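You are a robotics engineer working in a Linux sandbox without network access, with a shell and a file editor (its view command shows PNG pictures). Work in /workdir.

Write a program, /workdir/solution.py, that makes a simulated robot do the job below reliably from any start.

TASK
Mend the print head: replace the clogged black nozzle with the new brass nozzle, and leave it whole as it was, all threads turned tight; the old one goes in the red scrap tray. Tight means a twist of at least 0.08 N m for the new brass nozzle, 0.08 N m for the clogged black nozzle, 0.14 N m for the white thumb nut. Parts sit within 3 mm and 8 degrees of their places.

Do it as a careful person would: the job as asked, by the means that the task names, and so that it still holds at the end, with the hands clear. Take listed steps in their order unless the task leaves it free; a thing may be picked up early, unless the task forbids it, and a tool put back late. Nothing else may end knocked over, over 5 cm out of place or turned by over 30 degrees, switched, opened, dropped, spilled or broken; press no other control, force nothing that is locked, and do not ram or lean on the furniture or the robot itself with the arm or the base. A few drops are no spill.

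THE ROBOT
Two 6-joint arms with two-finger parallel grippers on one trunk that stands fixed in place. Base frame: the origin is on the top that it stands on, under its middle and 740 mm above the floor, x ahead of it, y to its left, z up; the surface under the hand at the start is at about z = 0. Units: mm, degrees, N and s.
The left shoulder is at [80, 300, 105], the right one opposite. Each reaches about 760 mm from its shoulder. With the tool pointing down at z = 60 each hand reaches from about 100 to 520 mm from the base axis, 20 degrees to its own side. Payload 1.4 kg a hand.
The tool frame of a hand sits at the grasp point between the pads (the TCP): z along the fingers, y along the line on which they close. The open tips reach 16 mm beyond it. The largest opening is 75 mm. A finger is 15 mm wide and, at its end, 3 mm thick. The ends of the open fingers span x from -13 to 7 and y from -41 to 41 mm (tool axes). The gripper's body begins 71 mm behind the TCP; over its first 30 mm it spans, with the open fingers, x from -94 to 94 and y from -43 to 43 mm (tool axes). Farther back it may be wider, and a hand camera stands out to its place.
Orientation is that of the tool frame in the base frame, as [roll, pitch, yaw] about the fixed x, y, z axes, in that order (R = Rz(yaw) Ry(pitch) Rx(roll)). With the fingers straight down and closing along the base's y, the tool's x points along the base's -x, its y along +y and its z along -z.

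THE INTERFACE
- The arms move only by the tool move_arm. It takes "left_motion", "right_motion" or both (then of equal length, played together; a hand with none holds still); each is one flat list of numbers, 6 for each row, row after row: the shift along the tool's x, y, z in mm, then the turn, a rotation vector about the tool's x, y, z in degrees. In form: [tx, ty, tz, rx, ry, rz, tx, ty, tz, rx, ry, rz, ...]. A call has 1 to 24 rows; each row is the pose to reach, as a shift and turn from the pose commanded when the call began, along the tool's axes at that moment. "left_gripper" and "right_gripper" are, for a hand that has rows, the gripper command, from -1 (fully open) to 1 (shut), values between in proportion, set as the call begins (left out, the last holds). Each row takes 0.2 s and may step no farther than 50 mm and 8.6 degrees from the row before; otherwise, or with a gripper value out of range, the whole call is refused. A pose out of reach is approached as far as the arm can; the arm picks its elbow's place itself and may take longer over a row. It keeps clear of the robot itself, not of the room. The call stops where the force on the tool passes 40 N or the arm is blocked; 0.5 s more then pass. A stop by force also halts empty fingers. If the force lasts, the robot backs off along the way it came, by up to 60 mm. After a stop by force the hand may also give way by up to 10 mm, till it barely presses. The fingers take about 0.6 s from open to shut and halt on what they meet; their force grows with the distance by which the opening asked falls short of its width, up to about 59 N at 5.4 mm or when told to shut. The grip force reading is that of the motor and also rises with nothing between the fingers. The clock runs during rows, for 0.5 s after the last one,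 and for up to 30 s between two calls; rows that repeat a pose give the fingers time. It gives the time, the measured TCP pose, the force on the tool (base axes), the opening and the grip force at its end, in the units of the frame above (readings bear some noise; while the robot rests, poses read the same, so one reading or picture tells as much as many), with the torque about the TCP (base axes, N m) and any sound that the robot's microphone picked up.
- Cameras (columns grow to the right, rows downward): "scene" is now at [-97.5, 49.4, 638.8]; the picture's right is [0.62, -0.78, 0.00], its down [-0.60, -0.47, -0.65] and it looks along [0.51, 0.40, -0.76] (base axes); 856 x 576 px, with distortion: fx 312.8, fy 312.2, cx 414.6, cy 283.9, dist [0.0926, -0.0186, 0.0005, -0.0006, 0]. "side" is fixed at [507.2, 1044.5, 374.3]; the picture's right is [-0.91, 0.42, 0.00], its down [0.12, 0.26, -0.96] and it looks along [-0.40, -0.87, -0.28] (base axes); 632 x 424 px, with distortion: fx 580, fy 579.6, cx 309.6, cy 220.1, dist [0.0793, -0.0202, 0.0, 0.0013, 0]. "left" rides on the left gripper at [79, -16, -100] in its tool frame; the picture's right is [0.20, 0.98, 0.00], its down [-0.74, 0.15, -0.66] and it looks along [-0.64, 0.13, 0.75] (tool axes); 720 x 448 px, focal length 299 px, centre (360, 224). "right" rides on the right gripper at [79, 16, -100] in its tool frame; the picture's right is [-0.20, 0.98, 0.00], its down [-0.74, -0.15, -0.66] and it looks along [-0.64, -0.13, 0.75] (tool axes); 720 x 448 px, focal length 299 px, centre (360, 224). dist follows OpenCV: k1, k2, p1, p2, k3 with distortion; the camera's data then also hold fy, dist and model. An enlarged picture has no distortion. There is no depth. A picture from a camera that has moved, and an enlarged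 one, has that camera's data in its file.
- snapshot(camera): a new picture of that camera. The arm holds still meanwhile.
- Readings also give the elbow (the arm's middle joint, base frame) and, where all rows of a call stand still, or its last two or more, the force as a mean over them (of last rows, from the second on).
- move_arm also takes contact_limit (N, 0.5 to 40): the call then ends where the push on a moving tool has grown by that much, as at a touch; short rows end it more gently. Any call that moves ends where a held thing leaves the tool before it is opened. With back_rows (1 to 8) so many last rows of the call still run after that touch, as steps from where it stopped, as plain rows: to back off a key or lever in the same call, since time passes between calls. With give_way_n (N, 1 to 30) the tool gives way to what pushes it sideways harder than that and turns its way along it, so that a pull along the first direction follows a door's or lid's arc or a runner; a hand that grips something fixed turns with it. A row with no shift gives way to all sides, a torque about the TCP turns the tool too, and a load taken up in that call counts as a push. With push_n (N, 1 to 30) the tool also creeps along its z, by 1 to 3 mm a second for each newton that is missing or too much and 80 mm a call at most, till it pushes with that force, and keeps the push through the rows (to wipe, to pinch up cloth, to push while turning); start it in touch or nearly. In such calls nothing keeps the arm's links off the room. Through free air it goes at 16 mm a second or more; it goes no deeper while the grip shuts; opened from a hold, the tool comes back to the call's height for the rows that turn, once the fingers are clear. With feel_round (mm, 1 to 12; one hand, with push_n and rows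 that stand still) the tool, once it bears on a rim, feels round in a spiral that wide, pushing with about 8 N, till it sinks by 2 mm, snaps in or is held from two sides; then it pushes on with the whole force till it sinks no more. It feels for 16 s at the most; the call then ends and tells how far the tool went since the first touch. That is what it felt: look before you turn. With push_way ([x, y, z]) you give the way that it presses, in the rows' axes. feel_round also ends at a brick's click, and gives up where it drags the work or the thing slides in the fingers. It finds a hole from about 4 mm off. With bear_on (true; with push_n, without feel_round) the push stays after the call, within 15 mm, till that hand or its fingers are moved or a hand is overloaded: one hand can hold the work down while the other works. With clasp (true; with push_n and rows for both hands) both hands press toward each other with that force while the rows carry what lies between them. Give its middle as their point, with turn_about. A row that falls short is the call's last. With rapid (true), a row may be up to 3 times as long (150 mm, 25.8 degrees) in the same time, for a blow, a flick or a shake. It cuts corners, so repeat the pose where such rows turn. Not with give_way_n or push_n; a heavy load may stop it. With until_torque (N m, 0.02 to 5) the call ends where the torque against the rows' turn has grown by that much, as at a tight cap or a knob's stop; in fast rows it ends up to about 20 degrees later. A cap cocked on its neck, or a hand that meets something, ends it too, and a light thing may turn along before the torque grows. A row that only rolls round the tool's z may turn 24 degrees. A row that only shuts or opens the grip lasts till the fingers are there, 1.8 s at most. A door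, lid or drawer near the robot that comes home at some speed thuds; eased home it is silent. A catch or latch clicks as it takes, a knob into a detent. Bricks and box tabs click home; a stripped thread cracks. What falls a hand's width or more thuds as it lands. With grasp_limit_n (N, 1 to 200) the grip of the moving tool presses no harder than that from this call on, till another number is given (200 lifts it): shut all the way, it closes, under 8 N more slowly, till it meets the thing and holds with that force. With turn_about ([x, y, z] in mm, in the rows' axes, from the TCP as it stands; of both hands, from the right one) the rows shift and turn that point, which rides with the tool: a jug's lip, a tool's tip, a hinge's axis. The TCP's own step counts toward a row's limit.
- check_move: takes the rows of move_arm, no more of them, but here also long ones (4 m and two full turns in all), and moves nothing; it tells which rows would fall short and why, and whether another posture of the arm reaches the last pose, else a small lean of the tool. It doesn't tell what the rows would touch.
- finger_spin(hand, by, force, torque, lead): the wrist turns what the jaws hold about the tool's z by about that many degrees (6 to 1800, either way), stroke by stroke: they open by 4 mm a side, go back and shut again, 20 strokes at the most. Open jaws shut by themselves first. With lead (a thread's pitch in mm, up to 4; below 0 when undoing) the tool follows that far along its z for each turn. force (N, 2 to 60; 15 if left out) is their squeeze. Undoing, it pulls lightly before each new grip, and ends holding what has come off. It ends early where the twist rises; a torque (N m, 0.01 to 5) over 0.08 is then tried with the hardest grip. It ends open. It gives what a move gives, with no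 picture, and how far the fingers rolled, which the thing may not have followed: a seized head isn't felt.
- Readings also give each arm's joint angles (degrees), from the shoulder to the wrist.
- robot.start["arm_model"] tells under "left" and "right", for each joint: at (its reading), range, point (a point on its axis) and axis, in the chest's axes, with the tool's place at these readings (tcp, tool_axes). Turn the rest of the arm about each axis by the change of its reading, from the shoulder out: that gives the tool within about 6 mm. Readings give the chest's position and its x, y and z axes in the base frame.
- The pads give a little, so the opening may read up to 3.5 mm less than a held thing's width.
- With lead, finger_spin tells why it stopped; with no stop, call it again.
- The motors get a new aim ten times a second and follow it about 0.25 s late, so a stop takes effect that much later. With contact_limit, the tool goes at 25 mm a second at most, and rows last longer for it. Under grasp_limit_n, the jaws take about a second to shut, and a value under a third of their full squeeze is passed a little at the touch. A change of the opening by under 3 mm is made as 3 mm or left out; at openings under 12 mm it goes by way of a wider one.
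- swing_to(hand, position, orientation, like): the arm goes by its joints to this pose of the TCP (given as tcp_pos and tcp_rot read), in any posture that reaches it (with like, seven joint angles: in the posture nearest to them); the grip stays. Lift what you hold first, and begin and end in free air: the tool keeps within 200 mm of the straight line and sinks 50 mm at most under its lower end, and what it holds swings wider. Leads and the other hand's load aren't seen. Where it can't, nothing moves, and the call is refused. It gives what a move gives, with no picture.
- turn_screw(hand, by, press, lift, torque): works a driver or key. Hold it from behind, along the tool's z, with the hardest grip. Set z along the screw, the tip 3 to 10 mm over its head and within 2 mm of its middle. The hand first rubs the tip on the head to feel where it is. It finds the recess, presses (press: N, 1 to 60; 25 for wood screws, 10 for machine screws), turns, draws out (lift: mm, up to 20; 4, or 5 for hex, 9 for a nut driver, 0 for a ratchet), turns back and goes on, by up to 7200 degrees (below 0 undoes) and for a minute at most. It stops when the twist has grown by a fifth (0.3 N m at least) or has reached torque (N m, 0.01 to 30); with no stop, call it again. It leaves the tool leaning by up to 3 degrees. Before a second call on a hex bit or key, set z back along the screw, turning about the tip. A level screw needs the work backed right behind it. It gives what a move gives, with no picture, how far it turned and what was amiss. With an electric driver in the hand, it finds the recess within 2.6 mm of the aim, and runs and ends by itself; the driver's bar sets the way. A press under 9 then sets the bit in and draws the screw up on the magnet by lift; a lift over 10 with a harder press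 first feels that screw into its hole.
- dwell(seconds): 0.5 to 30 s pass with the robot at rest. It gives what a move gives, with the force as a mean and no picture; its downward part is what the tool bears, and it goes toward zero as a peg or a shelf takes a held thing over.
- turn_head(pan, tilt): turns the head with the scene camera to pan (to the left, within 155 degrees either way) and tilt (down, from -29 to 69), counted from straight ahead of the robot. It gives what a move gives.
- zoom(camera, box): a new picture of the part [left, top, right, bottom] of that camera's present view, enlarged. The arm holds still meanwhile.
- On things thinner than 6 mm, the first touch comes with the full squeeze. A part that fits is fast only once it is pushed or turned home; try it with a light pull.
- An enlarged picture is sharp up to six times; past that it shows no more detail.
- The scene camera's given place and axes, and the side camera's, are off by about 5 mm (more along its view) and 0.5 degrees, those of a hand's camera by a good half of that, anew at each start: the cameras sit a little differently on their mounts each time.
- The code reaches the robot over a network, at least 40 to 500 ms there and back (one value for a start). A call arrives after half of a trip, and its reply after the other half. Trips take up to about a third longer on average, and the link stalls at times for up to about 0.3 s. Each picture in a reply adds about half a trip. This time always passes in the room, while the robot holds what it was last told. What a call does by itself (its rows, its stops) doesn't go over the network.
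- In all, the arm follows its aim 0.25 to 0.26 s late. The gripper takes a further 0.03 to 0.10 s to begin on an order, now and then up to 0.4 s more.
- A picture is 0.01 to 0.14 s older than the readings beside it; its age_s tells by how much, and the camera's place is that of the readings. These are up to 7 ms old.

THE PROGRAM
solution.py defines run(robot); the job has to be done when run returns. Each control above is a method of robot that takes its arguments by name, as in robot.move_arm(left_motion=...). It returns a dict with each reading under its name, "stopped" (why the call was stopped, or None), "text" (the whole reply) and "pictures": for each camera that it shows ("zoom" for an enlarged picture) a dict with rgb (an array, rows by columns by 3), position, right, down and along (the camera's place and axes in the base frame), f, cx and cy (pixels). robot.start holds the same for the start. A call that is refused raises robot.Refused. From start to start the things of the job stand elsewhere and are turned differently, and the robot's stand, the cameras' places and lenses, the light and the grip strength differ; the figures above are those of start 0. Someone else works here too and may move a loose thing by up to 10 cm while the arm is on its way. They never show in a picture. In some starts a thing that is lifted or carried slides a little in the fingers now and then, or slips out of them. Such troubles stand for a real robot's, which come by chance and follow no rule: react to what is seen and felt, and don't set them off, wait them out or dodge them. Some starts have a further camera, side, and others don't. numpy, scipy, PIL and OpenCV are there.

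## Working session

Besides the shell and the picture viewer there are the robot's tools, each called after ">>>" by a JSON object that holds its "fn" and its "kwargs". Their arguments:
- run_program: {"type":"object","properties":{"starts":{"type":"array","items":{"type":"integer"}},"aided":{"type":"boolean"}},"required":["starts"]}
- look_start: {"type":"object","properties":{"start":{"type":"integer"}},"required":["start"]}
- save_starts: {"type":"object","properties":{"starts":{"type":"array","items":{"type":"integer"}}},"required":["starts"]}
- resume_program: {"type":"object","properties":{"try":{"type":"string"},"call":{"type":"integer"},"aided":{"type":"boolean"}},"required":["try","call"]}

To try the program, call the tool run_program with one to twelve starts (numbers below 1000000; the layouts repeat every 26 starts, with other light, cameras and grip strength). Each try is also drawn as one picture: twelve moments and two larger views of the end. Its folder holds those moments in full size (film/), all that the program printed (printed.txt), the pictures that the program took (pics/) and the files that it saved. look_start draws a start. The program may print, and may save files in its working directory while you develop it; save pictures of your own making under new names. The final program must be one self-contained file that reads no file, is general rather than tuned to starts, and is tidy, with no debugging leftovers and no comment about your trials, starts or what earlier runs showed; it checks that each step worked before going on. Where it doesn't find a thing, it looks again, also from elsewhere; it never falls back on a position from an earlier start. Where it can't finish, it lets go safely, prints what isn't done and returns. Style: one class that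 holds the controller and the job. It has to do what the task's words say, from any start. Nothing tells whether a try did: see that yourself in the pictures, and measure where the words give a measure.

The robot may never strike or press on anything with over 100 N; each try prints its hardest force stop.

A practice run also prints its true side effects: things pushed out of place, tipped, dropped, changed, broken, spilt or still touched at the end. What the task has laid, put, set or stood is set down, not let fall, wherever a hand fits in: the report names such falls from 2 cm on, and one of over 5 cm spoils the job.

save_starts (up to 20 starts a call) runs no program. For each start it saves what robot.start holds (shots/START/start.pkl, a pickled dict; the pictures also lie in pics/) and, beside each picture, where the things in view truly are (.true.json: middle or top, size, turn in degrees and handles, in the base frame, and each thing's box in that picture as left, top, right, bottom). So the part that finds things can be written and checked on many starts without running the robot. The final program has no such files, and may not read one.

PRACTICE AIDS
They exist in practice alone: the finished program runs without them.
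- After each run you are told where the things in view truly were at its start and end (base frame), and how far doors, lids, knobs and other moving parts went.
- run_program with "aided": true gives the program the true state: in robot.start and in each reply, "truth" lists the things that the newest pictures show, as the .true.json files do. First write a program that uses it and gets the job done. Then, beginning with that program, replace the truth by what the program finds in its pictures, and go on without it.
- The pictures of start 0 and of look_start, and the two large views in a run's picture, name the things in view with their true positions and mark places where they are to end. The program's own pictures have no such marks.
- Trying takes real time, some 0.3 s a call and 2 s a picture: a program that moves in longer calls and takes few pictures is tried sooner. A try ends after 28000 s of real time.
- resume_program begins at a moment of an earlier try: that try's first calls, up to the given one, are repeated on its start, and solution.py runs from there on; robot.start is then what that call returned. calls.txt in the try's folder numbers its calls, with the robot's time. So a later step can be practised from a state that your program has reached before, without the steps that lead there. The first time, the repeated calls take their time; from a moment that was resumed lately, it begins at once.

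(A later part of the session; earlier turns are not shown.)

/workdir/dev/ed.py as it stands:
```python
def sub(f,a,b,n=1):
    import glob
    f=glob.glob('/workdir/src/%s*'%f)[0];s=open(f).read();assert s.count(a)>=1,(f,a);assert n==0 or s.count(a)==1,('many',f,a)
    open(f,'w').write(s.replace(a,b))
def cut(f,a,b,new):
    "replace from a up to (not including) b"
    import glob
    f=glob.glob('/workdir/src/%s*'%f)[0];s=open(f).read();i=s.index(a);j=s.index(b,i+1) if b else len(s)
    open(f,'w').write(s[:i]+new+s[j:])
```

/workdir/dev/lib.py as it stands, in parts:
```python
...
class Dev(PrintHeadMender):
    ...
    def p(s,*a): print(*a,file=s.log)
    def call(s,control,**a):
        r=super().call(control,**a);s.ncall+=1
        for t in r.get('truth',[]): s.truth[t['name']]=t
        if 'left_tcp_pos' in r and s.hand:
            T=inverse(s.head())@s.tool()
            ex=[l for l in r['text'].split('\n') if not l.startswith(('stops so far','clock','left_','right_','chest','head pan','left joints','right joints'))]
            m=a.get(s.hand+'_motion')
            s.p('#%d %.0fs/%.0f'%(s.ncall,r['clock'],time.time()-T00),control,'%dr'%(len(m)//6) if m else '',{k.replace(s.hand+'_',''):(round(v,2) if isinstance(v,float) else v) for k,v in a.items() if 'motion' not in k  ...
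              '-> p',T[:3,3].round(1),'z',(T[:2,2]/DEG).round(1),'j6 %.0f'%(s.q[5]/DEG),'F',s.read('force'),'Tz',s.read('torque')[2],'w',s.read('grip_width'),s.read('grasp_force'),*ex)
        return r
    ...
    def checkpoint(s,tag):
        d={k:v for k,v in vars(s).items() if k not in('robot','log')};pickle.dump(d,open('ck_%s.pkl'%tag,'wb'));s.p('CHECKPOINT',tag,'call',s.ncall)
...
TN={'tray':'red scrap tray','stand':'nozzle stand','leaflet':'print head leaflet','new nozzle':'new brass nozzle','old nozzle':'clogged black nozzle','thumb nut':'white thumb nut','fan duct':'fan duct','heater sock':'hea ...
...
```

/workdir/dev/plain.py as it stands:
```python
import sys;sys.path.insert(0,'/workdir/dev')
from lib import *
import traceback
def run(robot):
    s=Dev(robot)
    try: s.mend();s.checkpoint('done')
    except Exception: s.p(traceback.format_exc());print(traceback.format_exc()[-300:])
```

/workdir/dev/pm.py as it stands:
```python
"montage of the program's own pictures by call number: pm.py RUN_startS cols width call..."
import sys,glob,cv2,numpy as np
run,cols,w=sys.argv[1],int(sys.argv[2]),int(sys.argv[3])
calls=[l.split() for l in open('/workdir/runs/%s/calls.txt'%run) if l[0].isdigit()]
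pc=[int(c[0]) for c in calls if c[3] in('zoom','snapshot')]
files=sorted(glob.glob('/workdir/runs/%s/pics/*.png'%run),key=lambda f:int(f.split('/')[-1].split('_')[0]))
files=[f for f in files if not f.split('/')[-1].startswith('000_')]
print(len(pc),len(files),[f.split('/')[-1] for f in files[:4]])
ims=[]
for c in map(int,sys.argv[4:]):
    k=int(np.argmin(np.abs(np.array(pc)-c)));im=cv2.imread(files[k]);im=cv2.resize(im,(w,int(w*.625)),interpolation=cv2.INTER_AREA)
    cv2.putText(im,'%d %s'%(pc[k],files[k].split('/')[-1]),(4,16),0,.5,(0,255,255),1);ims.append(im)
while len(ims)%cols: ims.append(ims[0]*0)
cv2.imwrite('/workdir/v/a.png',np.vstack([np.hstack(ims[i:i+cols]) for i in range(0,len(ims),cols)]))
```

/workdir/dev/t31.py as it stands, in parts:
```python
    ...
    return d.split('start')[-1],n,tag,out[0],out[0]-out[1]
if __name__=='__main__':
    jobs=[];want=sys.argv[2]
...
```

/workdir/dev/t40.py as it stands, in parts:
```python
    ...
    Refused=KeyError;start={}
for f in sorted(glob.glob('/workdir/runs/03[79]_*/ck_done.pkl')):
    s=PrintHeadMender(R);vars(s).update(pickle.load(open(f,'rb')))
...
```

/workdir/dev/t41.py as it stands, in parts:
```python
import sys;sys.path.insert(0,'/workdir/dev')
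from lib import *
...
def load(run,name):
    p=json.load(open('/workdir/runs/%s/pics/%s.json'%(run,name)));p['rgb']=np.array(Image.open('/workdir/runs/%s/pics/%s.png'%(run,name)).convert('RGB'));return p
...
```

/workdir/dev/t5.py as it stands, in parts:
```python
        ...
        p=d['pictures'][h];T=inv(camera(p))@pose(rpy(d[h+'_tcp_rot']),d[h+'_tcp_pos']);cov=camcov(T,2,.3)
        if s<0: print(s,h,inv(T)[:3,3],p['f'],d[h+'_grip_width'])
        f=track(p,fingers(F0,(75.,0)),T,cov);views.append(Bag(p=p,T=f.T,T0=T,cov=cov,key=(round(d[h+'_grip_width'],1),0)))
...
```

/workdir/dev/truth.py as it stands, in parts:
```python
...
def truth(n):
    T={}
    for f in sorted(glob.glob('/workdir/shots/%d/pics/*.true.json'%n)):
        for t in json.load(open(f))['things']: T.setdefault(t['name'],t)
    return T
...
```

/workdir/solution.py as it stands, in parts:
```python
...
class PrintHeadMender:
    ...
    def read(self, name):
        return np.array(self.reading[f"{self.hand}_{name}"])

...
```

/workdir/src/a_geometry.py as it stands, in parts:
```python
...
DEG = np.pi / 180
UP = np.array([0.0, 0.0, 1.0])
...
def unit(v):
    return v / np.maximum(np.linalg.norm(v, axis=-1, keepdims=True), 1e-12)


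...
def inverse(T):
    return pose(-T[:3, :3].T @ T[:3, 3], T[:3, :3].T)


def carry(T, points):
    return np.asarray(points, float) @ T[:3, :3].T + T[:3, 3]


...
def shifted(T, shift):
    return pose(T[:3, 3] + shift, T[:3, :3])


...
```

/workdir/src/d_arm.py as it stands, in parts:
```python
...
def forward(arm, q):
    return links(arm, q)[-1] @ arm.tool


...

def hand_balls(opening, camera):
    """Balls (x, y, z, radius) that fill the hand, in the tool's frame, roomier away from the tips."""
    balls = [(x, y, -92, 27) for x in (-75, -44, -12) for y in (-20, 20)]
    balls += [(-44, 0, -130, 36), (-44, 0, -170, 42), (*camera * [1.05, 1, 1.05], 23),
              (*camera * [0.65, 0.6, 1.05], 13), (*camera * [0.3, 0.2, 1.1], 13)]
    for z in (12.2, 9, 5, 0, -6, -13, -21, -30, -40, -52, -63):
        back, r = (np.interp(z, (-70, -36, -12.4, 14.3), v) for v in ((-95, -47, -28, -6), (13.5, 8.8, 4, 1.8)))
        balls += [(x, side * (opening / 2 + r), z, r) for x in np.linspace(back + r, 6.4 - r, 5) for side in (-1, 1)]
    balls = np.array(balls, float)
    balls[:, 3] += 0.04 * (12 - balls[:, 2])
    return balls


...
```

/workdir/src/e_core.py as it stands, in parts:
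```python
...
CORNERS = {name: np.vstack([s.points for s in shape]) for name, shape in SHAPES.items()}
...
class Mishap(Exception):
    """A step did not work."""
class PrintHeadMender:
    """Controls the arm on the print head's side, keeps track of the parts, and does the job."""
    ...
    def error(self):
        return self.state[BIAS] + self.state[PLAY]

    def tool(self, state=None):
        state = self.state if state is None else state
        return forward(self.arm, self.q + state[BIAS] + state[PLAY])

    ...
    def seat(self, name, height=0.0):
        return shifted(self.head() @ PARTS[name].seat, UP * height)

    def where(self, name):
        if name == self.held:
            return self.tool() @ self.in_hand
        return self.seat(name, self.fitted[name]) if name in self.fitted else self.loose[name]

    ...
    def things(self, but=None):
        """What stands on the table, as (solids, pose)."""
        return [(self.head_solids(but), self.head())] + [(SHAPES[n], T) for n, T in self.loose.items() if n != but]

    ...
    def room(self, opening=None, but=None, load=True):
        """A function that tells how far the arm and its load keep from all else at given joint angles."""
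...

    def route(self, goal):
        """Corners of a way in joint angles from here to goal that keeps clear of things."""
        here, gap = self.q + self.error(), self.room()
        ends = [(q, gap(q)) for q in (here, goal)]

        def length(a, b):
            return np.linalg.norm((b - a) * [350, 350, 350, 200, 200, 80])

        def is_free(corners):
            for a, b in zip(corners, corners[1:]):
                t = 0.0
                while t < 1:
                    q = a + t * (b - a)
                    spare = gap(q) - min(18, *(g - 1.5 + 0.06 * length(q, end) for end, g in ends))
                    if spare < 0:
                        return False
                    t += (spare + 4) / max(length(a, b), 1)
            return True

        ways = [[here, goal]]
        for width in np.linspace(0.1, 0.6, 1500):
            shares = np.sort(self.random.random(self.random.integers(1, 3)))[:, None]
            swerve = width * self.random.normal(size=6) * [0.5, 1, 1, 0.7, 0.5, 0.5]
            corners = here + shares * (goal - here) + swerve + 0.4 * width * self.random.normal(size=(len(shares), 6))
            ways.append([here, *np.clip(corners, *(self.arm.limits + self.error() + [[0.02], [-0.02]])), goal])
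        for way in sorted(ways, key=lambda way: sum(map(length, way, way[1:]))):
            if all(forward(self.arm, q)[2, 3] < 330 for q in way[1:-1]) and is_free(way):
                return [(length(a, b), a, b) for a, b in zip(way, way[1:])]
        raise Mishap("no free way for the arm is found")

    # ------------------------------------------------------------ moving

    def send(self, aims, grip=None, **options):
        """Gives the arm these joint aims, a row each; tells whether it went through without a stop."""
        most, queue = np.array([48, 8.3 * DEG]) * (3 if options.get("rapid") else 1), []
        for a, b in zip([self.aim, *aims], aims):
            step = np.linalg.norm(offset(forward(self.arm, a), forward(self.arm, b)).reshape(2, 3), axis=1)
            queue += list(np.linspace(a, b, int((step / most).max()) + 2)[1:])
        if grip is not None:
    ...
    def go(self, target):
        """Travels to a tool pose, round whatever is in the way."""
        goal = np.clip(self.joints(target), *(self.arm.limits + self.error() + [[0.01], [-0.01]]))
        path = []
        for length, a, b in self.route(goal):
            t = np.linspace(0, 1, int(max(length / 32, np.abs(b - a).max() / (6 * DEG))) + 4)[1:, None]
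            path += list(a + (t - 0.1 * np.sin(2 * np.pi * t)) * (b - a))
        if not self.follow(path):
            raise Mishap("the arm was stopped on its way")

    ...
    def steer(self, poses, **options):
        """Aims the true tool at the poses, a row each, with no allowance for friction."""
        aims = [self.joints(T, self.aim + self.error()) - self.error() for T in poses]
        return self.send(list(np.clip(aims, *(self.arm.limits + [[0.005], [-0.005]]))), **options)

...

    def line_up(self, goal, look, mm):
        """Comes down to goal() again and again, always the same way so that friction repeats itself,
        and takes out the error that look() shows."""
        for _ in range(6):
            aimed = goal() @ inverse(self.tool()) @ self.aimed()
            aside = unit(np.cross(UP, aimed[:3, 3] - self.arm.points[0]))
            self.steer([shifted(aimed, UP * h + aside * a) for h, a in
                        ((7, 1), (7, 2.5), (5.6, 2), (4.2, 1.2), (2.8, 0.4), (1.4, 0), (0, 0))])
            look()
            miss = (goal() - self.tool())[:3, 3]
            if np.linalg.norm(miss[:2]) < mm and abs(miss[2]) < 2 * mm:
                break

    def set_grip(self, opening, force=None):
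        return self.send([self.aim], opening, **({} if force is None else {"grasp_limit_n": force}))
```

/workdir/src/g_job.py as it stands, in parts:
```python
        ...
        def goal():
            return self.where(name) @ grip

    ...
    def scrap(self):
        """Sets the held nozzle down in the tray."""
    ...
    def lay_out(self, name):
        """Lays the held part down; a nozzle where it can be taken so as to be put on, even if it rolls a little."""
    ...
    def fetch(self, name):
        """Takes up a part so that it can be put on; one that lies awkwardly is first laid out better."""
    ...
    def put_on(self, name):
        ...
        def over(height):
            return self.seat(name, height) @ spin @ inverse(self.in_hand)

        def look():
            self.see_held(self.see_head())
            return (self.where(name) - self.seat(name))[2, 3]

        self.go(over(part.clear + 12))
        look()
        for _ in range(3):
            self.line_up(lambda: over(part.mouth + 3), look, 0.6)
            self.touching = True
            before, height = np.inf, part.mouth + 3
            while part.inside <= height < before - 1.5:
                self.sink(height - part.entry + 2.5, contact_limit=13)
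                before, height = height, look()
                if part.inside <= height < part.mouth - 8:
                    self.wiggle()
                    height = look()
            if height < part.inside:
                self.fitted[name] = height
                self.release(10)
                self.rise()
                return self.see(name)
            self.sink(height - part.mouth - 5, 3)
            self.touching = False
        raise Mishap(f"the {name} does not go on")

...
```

```bash
cd /workdir; cat > dev/t42.py <<'E'
import glob,re,numpy as np
seqs=[]
for f in sorted(glob.glob('/workdir/runs/03[4-9]_*/log.txt')):
    on=False;cur=None;last=''
    for l in open(f):
        if l.startswith('>> put_on'): on=True;name=l.split()[-1];cur=[]
        elif l.startswith('>>'): on=False
        elif on and l.startswith('#'):
            last=l
            if 'contact_limit' in l and cur: seqs.append((f.split('/')[-2],name,cur));cur=[]
        elif on and 'see_held' in l and ' 7r  ->' in last:
            v=np.array(l.split('rel')[1].strip(' []\n').split(),float);cur.append(v[:3])
n=np.array([len(s[2]) for s in seqs]);print(np.bincount(n))
fin=np.array([np.hypot(*s[2][-1][:2]) for s in seqs]);print('final>0.7',(fin>.7).sum(),'>1.2',(fin>1.2).sum(),'>2',(fin>2).sum(),len(fin))
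pairs=np.array([(np.hypot(*a[:2]),np.hypot(*b[:2]),a[:2]@b[:2]/max(a[:2]@a[:2],1e-6),k) for s in seqs for k,(a,b) in enumerate(zip(s[2],s[2][1:]))])
for lo,hi in ((0,.8),(.8,1.3),(1.3,2),(2,3.5),(3.5,20)):
    m=(pairs[:,0]>=lo)&(pairs[:,0]<hi);print(lo,hi,m.sum(),'next med %.2f p90 %.2f'%(np.median(pairs[m,1]),np.percentile(pairs[m,1],90)),'proj med %.2f'%np.median(pairs[m,2]),'P<.6 %.2f P<1 %.2f'%((pairs[m,1]<.65).mean(),(pairs[m,1]<1.05).mean()))
for s in seqs:
    if len(s[2])>=6: print(s[0],s[1],' '.join('(%.1f %.1f)'%tuple(v[:2]) for v in s[2]))
E
python3 dev/t42.py
```

```text
[ 0  3 44 38 23  9 37]
final>0.7 30 >1.2 14 >2 4 154
0 0.8 94 next med 0.60 p90 1.39 proj med -0.23 P<.6 0.53 P<1 0.81
0.8 1.3 105 next med 0.76 p90 1.67 proj med -0.06 P<.6 0.42 P<1 0.70
1.3 2 83 next med 0.90 p90 2.09 proj med 0.12 P<.6 0.27 P<1 0.60
2 3.5 96 next med 0.76 p90 2.36 proj med -0.01 P<.6 0.41 P<1 0.60
3.5 20 32 next med 0.94 p90 2.27 proj med 0.02 P<.6 0.31 P<1 0.53
034_start105 nozzle (-2.0 -0.9) (0.1 -0.7) (0.2 0.6) (-0.4 0.9) (-0.5 -0.7) (-0.1 1.3)
034_start128 sock (3.0 3.4) (0.2 -0.5) (-0.2 -0.1) (0.5 0.6) (-1.8 -0.3) (-0.7 0.1)
035_start107 sock (-1.3 -1.4) (-2.3 -0.2) (0.5 0.1) (-0.3 -1.1) (0.5 1.3) (0.5 -0.5)
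035_start107 duct (-1.1 0.1) (-0.7 0.9) (0.1 -0.6) (-0.7 1.7) (-0.6 -0.3) (0.9 0.1)
035_start114 sock (-0.9 -0.9) (-2.5 -0.7) (0.6 1.1) (0.7 -0.4) (-0.3 1.2) (3.0 -0.8)
035_start114 sock (0.2 -2.0) (-0.4 -1.6) (-2.0 0.7) (0.1 -0.5) (-0.2 0.4) (0.6 -0.4)
035_start114 nut (-1.5 -0.9) (0.6 -0.4) (0.3 -0.3) (-1.6 0.0) (1.8 -0.3) (0.8 -1.0)
037_start138 nut (-1.8 0.2) (-1.9 2.7) (2.0 -2.8) (-2.3 2.6) (1.6 -2.9) (-1.3 3.0)
037_start138 nut (0.1 -2.5) (-1.6 3.5) (1.7 -3.7) (0.6 -0.1) (-1.4 2.9) (1.7 -2.4)
037_start138 nut (-2.5 -1.1) (-1.6 2.8) (1.3 -2.5) (-1.0 2.3) (1.7 -2.2) (-0.5 -0.5)
037_start145 nut (0.8 -5.1) (-1.0 -0.4) (-1.0 -0.8) (0.7 -0.2) (0.1 1.4) (-0.2 -0.4)
037_start146 nozzle (-1.6 -0.4) (0.8 -0.5) (-0.2 0.6) (-0.4 -0.6) (0.3 0.8) (-0.2 0.0)
037_start146 duct (0.6 -3.2) (1.0 -0.6) (0.9 0.6) (-0.8 -0.3) (-0.8 -0.1) (0.6 -0.3)
037_start146 duct (2.1 -1.3) (-0.1 0.6) (0.6 -0.6) (0.6 0.2) (-0.5 -0.0) (-0.3 0.3)
037_start147 duct (-2.8 2.0) (-0.6 1.3) (-0.4 1.4) (-0.7 0.8) (-1.0 0.4) (0.5 -1.8)
037_start151 nozzle (0.7 -0.1) (-0.8 0.5) (1.3 0.0) (-0.9 0.0) (1.7 -0.6) (-1.0 -0.4)
037_start151 sock (-1.7 -2.6) (-1.8 0.9) (0.7 0.3) (-0.3 0.5) (0.2 -1.4) (1.5 -0.8)
037_start151 nut (-5.0 3.4) (0.7 0.4) (-1.3 -0.0) (1.8 1.1) (-0.5 -1.7) (1.1 -0.8)
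037_start152 nozzle (0.1 2.3) (0.7 -0.4) (-0.3 -1.3) (-0.1 1.5) (-0.5 -1.0) (0.4 0.9)
037_start152 nut (-4.0 1.8) (0.6 -1.2) (1.4 -0.6) (-0.8 -0.4) (0.8 0.4) (-0.4 0.5)
037_start153 nozzle (0.7 -0.7) (0.4 -0.8) (-0.5 -0.4) (-1.1 0.2) (1.0 -0.3) (0.0 -0.0)
037_start155 sock (-3.4 -0.1) (1.2 -1.4) (-0.7 0.3) (0.2 0.8) (-0.5 0.9) (-1.1 -0.5)
037_start155 sock (-1.3 -1.2) (0.9 -0.3) (0.4 -2.8) (-0.9 -0.1) (-0.1 1.6) (-1.2 1.4)
037_start155 duct (-2.8 -0.0) (-0.9 0.7) (0.5 -1.8) (0.3 -0.6) (1.4 -1.4) (-0.0 -0.6)
038_start146 sock (-0.4 -3.6) (-0.5 -1.0) (0.4 -0.8) (0.1 1.1) (0.5 -0.8) (0.4 0.3)
038_start146 sock (1.9 -2.4) (0.6 0.1) (0.3 0.9) (-0.9 0.3) (1.1 -1.2) (-1.2 0.1)
039_start156 nut (1.1 -5.3) (0.7 1.0) (0.7 0.3) (-0.0 0.6) (-0.4 -0.6) (0.9 -1.0)
039_start158 sock (-1.6 -2.9) (0.7 -2.1) (0.9 -0.1) (-0.3 0.5) (0.4 -0.7) (-0.5 0.4)
039_start159 sock (-0.9 1.2) (-0.5 -0.1) (1.0 -0.4) (0.5 0.5) (1.3 -0.6) (-0.0 -0.9)
039_start160 sock (-1.5 -1.5) (0.7 0.3) (-0.8 0.7) (-0.1 -0.7) (-0.6 0.6) (-0.7 2.9)
039_start160 sock (-0.7 -1.2) (-0.4 -1.8) (1.7 -1.1) (-1.6 0.2) (0.4 -0.6) (-0.0 -0.1)
039_start175 sock (-1.7 -3.0) (-1.3 -0.9) (-0.8 -0.2) (-0.7 0.3) (0.7 -1.0) (-0.6 0.8)
039_start175 duct (-2.5 -1.9) (-1.2 0.7) (-1.2 0.3) (-1.1 -0.0) (0.6 -0.2) (0.1 0.3)
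039_start175 nut (-1.8 -2.8) (-1.5 -0.6) (-0.7 0.2) (-0.6 -0.0) (0.2 0.8) (0.1 -0.8)
039_start176 nozzle (1.0 0.2) (0.7 0.9) (0.4 0.4) (-0.8 -0.2) (-0.1 0.9) (0.7 -0.6)
039_start180 sock (-1.1 1.8) (1.5 1.2) (-2.6 -1.4) (1.1 0.5) (0.7 1.2) (1.7 0.4)
039_start180 duct (-1.3 4.1) (1.0 1.0) (1.5 -0.1) (0.2 0.7) (0.2 -0.6) (-0.8 -0.5)
```

```bash
cd /workdir; python3 - <<'E'
import sys;sys.path.insert(0,'dev')
from ed import *
cut('e_core','    def line_up(self','    def set_grip','''    def line_up(self, goal, look, mm, point=(0, 0, 0)):
        """Comes down to goal() again and again, always the same way so that friction repeats itself,
        and takes out the error that look() shows at a point of the tool: all of it at first, then a part."""
        def miss():
            return carry(goal(), point) - carry(self.tool(), point)

        for k in range(10):
            aimed = goal() @ inverse(self.tool()) @ self.aimed() if k < 2 else shifted(self.aimed(), 0.6 * miss())
            aside = unit(np.cross(UP, aimed[:3, 3] - self.arm.points[0]))
            self.steer([shifted(aimed, UP * h + aside * a) for h, a in
                        ((7, 1), (7, 2.5), (5.6, 2), (4.2, 1.2), (2.8, 0.4), (1.4, 0), (0, 0))])
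            look()
            if max(np.linalg.norm(miss()[:2]), abs(miss()[2]) / 2 - 0.3) < mm * max(1, (k + 2) / 6):
                break

''')
sub('g_job','''self.line_up(lambda: over(part.mouth + 3), look, 0.6)''','''self.line_up(lambda: over(part.mouth + 3), look, 0.6, carry(self.in_hand, UP * CORNERS[name][:, 2].min()))''')
sub('g_job','''            if height < part.inside:
                self.fitted[name] = height''','''            aside = np.linalg.norm((self.where(name) - self.seat(name))[:2, 3])
            if height < min(part.inside, part.mouth + 0.5 - aside):
                self.fitted[name] = height''')
E
cat >> dev/lib.py <<'E'
def _route(s,goal):
    try: return PrintHeadMender.route(s,goal)
    except Mishap:
        s.route_goal=goal;s.checkpoint('route_%d'%s.ncall);raise
Dev.route=_route
E
ls runs/037_start138 | grep put_on; grep -n ">> put_on" -A1 runs/037_start138/log.txt | grep -v "^--"; awk '{d=$2-p; if(d>8 && NR>1) print prev" -> "$0; p=$2; prev=$0}' runs/040_start1287/calls.txt | head -40
```

```text
ck_put_on_296.pkl
ck_put_on_374.pkl
ck_put_on_437.pkl
ck_put_on_465.pkl
401:>> put_on new nozzle
402-CHECKPOINT put_on_296 call 296
510:>> put_on heater sock
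511-CHECKPOINT put_on_374 call 374
601:>> put_on fan duct
602-CHECKPOINT put_on_437 call 437
642:>> put_on thumb nut
643-CHECKPOINT put_on_465 call 465
152 297.4 s zoom -> 153 305.5 s move_arm
225 442.6 s move_arm -> 226 458.2 s move_arm
229 460.6 s zoom -> 230 475.1 s move_arm
249 512.3 s zoom -> 250 520.4 s move_arm
252 534.8 s move_arm -> 253 544.7 s move_arm
```

```bash
cd /workdir; sed -n '214,275p' runs/040_start1287/calls.txt | tr '\n' ';' | sed 's/move_arm/m/g; s/ s / /g'; python3 dev/pm.py 040_start1287 3 520 222 228 232 240 246 249 255 258 262
```

```text
214 418.0 zoom;215 418.8 zoom;216 421.0 m;217 423.8 m;218 425.0 m;219 426.1 m;220 427.3 m;221 429.6 m;222 429.9 snapshot;223 430.3 zoom;224 436.2 zoom;225 442.6 m;226 458.2 m;227 459.9 m;228 460.1 snapshot;229 460.6 zoom;230 475.1 m;231 479.3 m;232 479.6 snapshot;233 480.0 zoom;234 486.3 m;235 490.9 m;236 491.1 zoom;237 494.1 m;238 494.4 zoom;239 497.4 m;240 497.7 zoom;241 501.5 m;242 501.8 zoom;243 504.2 m;244 504.4 zoom;245 506.8 m;246 507.1 zoom;247 509.6 m;248 512.0 m;249 512.3 zoom;250 520.4 m;251 527.5 m;252 534.8 m;253 544.7 m;254 548.7 m;255 549.0 zoom;256 549.3 zoom;257 551.5 m;258 554.1 m;259 555.3 m;260 556.2 m;261 557.4 m;262 560.0 m;263 560.3 zoom;264 563.0 m;265 568.6 m;266 572.5 m;267 572.8 zoom;268 575.8 m;269 576.1 zoom;270 579.9 m;271 580.1 zoom;272 582.5 m;273 585.4 m;274 585.6 zoom;275 593.2 m;155 155 ['001_scene.png', '002_zoom.png', '003_scene.png', '005_zoom.png']
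```

View /workdir/v/a.png

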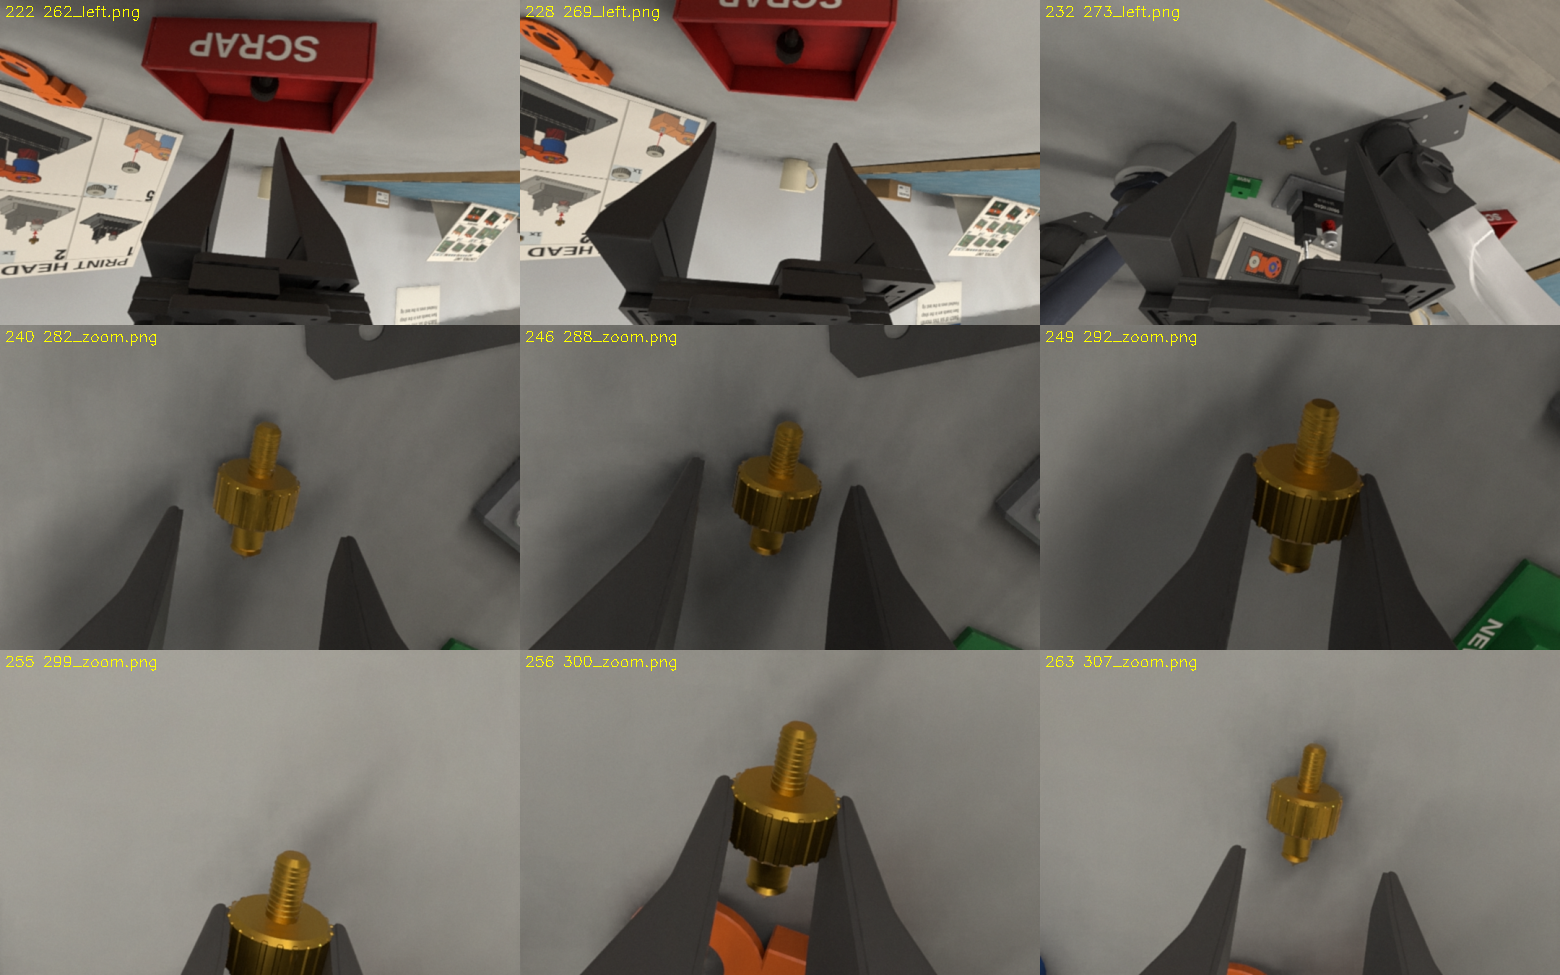

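```bash
cd /workdir; ls runs/039_start169 | grep ck_ | tr '\n' ' '; cat > dev/t43.py <<'E'
"route reliability between the postures of the logged runs"
import sys;sys.path.insert(0,'/workdir/dev')
from lib import *
from multiprocessing import Pool
class Refused(Exception): pass
class R:
    Refused=KeyError;start={}
def job(d):
    cks=sorted(glob.glob(d+'/ck_*_*.pkl'),key=lambda f:int(f[:-4].split('_')[-1]))
    st=[pickle.load(open(f,'rb')) for f in cks];out=[]
    for i in range(len(st)-1):
        if not any(k in cks[i] for k in('install','park','scrap','put_on')): continue
        s=PrintHeadMender(R);vars(s).update(st[i])
        class Done(Exception): pass
        def route(goal):
            res=[]
            for seed in range(2):
                s.random=np.random.default_rng(seed);t=time.process_time()
                try: w=PrintHeadMender.route(s,goal);res.append('%d:%.0f/%.1fs'%(len(w),sum(x[0] for x in w),time.process_time()-t))
                except Mishap: res.append('FAIL/%.1fs'%(time.process_time()-t))
            if any(r[0]!='1' for r in res): out.append((os.path.basename(cks[i])[3:-4],res))
            raise Done
        s.route=route;s.set_grip=lambda o,f=None:s.reading.update({s.hand+'_grip_width':o})
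        try:
            k=cks[i].split('/')[-1]
            if 'park' in k: s.lay_out(s.held)
            elif 'scrap' in k: s.scrap()
            elif 'put_on' in k: s.put_on(s.held)
            else: s.fetch([n for n in ("new nozzle","heater sock","fan duct","thumb nut") if n not in s.fitted][0])
        except Done: pass
        except Exception as e: out.append((k,repr(e)[:40]))
    return d.split('/')[-1],out
if __name__=='__main__':
    for d,o in Pool(6).map(job,sorted(glob.glob('/workdir/runs/03[79]_*'))): print(d,*[x for x in o if any('FAIL' in r or r[0] in '3456789' for r in x[1]) or '-v' in sys.argv])
E
nproc; OMP_NUM_THREADS=1 python3 dev/t43.py 2>&1 | cut -c1-330
```

```text
ck_done.pkl ck_install_225.pkl ck_install_333.pkl ck_install_371.pkl ck_install_397.pkl ck_park_106.pkl ck_park_129.pkl ck_park_152.pkl ck_park_243.pkl ck_put_on_270.pkl ck_put_on_344.pkl ck_put_on_385.pkl ck_put_on_412.pkl ck_remove_117.pkl ck_remove_140.pkl ck_remove_163.pkl ck_remove_28.pkl ck_scrap_212.pkl ck_tighten_286.pkl ck_tighten_423.pkl 2
037_start130 ('park_145', ['2:345/0.1s', '3:355/0.2s'])
037_start135 ('install_230', ['2:1031/3.6s', '3:977/1.8s'])
037_start136 ('put_on_320', ['3:219/0.3s', '2:203/0.1s'])
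037_start138 ('install_360', ['3:260/0.1s', '2:243/0.1s']) ('install_409', ['2:305/0.1s', '3:311/0.2s']) ('put_on_465', ['2:341/0.1s', '3:356/0.5s'])
037_start145 ('park_134', ['3:322/0.2s', '2:323/0.2s']) ('put_on_265', ['2:504/0.6s', '3:512/1.0s']) ('put_on_336', ['3:279/0.4s', '2:280/0.5s']) ('put_on_374', ['3:319/0.4s', '2:339/1.5s'])
037_start146 ('park_158', ['2:240/0.1s', '3:265/0.2s']) ('put_on_244', ['3:1040/5.0s', '3:988/4.3s']) ('install_317', ['3:235/0.2s', '2:241/0.2s']) ('put_on_327', ['3:294/0.3s', '2:304/0.4s']) ('put_on_421', ['3:277/0.8s', '2:267/0.5s'])
037_start147 ('park_152', ['2:312/0.2s', '3:303/0.2s']) ('put_on_273', ['2:564/1.1s', '3:584/2.0s']) ('put_on_352', ['3:220/0.3s', '2:231/0.5s']) ('install_424', ['2:325/0.2s', '3:328/0.2s'])
037_start151 ('scrap_210', ['3:412/0.1s', '2:405/0.1s']) ('put_on_235', ['3:535/1.9s', '3:514/1.3s']) ('install_346', ['3:268/0.1s', '2:262/0.1s']) ('install_415', ['2:260/0.2s', '3:247/0.1s'])
037_start152 ('park_113', ['3:236/0.1s', '2:225/0.1s']) ('park_159', ['2:310/0.3s', '3:300/0.2s']) ('put_on_278', ['2:583/2.0s', '3:596/3.0s']) ('put_on_563', ['3:280/0.2s', '2:294/0.5s'])
037_start153 ('scrap_221', ['2:404/0.1s', '3:405/0.2s']) ('put_on_416', ['3:399/0.5s', '2:401/1.0s'])
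037_start155 ('park_133', ['3:435/0.4s', '2:430/0.2s']) ('install_232', ['3:739/0.3s', '2:736/0.2s']) ('install_348', ['3:219/0.1s', '2:228/0.2s']) ('put_on_360', ['3:315/0.5s', '2:307/0.4s'])
039_start156 ('put_on_302', ['2:447/0.9s', '3:462/1.3s']) ('put_on_375', ['3:287/0.4s', '2:279/0.2s']) ('install_424', ['3:394/0.3s', '3:390/0.2s'])
039_start157 ('park_154', ['2:165/0.1s', '3:177/0.1s']) ('install_225', ['3:668/0.2s', '2:665/0.2s']) ('put_on_342', ['3:195/0.3s', '3:207/0.4s']) ('put_on_377', ['3:276/0.4s', '2:266/0.2s'])
039_start158 ('park_157', ['2:298/0.2s', '3:291/0.1s']) ('scrap_217', ['2:387/0.1s', '3:388/0.2s']) ('put_on_289', ['2:558/1.1s', '3:586/2.4s']) ('put_on_372', ['3:219/0.3s', '2:230/0.5s'])
039_start159 ('install_215', ['3:1276/7.6s', '2:1373/9.9s']) ('put_on_233', ['3:1314/5.9s', 'FAIL/7.3s']) ('put_on_380', ['3:216/0.1s', '2:232/0.3s'])
039_start160 ('park_114', ['3:229/0.1s', '2:217/0.1s']) ('park_159', ['2:259/0.1s', '3:284/0.2s']) ('put_on_422', ['3:263/0.1s', '2:284/0.5s'])
039_start167 ('park_109', ['3:227/0.1s', '2:215/0.1s']) ('park_152', ['2:211/0.1s', '3:244/0.3s']) ('install_363', ['2:283/0.1s', '3:300/0.2s'])
039_start169 ('install_225', ['3:1390/11.0s', '3:1319/10.2s']) ('park_243', ['3:1128/1.8s', '3:1156/2.0s']) ('install_397', ['3:451/0.3s', '3:447/0.2s'])
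039_start175 ('park_127', ['3:385/0.1s', '2:383/0.1s']) ('put_on_253', ['3:1230/11.2s', '2:1318/12.3s']) ('install_314', ['2:398/0.7s', '3:404/0.8s']) ('install_356', ['2:591/0.1s', '3:589/0.1s'])
039_start176 ('park_156', ['2:307/0.3s', '3:311/0.4s']) ('park_245', ['3:251/0.1s', '3:263/0.2s']) ('put_on_352', ['2:293/0.4s', '3:296/0.4s'])
039_start178 ('put_on_319', ['3:202/0.4s', '2:200/0.4s']) ('install_363', ['3:306/0.1s', '2:309/0.1s'])
039_start180 ('install_327', ['2:354/0.1s', '3:361/0.1s']) ('install_410', ['3:432/0.1s', '2:442/0.2s'])
```

```bash
cd /workdir; python3 - <<'E'
import sys;sys.path.insert(0,'dev')
from ed import *
cut('e_core','    def route(self','    # ------------------------------------------------------------ moving','''    def route(self, goal):
        """Corners of a way in joint angles from here to goal that keeps clear of things."""
        here, gap = self.q + self.error(), self.room()
        ends = [(q, gap(q)) for q in (here, goal)]

        def is_free(a, b):
            t = 0.0
            while t < 1:
                q = a + t * (b - a)
                spare = gap(q) - min(18, *(g - 1.5 + 0.06 * way_length(q, end) for end, g in ends))
                if spare < 0:
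                    return False
                t += (spare + 4) / max(way_length(a, b), 1)
            return True

        ways = [[here, goal]]
        for width in np.linspace(0.1, 0.6, 1500):
            shares = np.sort(self.random.random(self.random.integers(1, 3)))[:, None]
            swerve = width * self.random.normal(size=6) * [0.5, 1, 1, 0.7, 0.5, 0.5]
            corners = here + shares * (goal - here) + swerve + 0.4 * width * self.random.normal(size=(len(shares), 6))
            corners = np.clip(corners, *(self.arm.limits + self.error() + [[0.02], [-0.02]]))
            if all(forward(self.arm, q)[2, 3] < 330 for q in corners):
                ways.append([here, *corners, goal])
        for way in sorted(ways, key=lambda way: sum(map(way_length, way, way[1:])))[:900]:
            if all(map(is_free, way, way[1:])):
                return way
        way = winding_way(here, goal, [q for way in ways for q in way[1:-1]], is_free)
        if way is None:
            raise Mishap("no free way for the arm is found")
        return way

''')
sub('e_core','''        path = []
        for length, a, b in self.route(goal):
            t = np.linspace(0, 1, int(max(length / 32, np.abs(b - a).max() / (6 * DEG))) + 4)[1:, None]
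''','''        way, path = self.route(goal), []
        for a, b in zip(way, way[1:]):
            t = np.linspace(0, 1, int(max(way_length(a, b) / 32, np.abs(b - a).max() / (6 * DEG))) + 4)[1:, None]
''')
sub('d_arm','''def hand_balls(''','''def way_length(a, b):
    """About how far the hand travels between two postures."""
    return np.linalg.norm((b - a) * [350, 350, 350, 200, 200, 80], axis=-1)


def winding_way(start, goal, corners, is_free):
    """Grows trees of free ways from both ends through the corners until they meet; gives that way, or None."""
    trees = [[start]], [[goal]]
    for corner in corners:
        ways = [tree[way_length(np.array([way[-1] for way in tree]), corner).argmin()] + [corner] for tree in trees]
        free = [is_free(*way[-2:]) for way in ways]
        if all(free):
            way = ways[0] + ways[1][-2::-1]
            for k in range(len(way) - 2, 0, -1):
                if is_free(way[k - 1], way[k + 1]):
                    del way[k]
            return way
        if any(free):
            trees[free[1]].append(ways[free[1]])
    return None


def hand_balls(''')
E
sed -i "s/res.append('%d:%.0f\/%.1fs'%(len(w),sum(x\[0\] for x in w)/res.append('%d:%.0f\/%.1fs'%(len(w)-1,sum(map(way_length,w,w[1:]))/; s/range(2):/range(5):/; s/if any('FAIL' in r or r\[0\] in '3456789' for r in x\[1\])/if any('FAIL' in r or float(r.split('\/')[-1][:-1])>3 for r in x[1])/; s/Pool(6)/Pool(2)/; s/03\[79\]_\*/03[79]_start1[345679][569]/" dev/t43.py; OMP_NUM_THREADS=1 python3 dev/t43.py 2>&1 | cut -c1-330
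```

```text
037_start135 ('scrap_217', ['2:828/1.2s', '2:833/1.8s', '2:837/2.0s', '2:854/3.2s', '3:835/2.0s']) ('install_230', ['2:1031/3.6s', '3:977/1.9s', '3:994/2.2s', '3:1008/2.8s', '2:1014/2.9s'])
037_start136 ('put_on_239', ['2:722/4.3s', '2:697/2.7s', '3:704/2.8s', '2:704/3.0s', '2:707/3.2s'])
037_start145
037_start146 ('put_on_244', ['3:1040/4.7s', '3:988/3.8s', '3:1041/5.0s', '3:939/5.9s', '4:943/5.5s'])
037_start155
039_start156
039_start159 ('install_215', ['4:1292/8.8s', '5:1453/8.3s', '6:1616/8.9s', '4:1274/8.4s', '4:1352/9.0s']) ('put_on_233', ['7:1360/5.9s', '5:1433/5.5s', '7:1174/6.3s', '5:1314/5.6s', '4:1212/5.5s'])
039_start169 ('install_225', ['5:1338/9.2s', '3:1312/9.8s', '4:1322/9.4s', '4:1278/9.7s', '5:1279/9.6s']) ('park_243', ['6:1163/2.8s', '3:1121/3.2s', '7:1163/3.8s', '5:1112/3.3s', '4:1100/2.9s'])
039_start175 ('install_220', ['2:883/4.3s', '2:882/1.9s', '4:959/3.2s', '5:920/3.5s', '3:971/4.3s']) ('put_on_253', ['4:1243/11.5s', '3:1245/11.7s', '5:1309/10.3s', '3:1144/6.4s', '3:1191/8.5s'])
039_start176
```

```bash
cd /workdir; python3 - <<'E'
s=open('dev/lib.py').read()
s=s.replace("""        for t in r.get('truth',[]): s.truth[t['name']]=t
        if 'left_tcp_pos'""","""        for t in r.get('truth',[]):
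            o=s.truth.get(t['name']);s.truth[t['name']]=t
            if o and 'centre' in t and t['name']!=TN.get(s.held):
                d=np.array(t['centre'])-o['centre']
                if np.abs(d).max()>(1.5 if t['name'] in('print head leaflet','red scrap tray','nozzle stand','mug','brass brush') else 8): s.p('  MOVED #%d'%s.ncall,t['name'],d.round(1))
        if 'left_tcp_pos'""")
open('dev/lib.py','w').write(s)
E
cp dev/plain.py solution.py; python3 -c "
import sys;sys.path.insert(0,'dev')
import lib"
```

```text
(no output)
```

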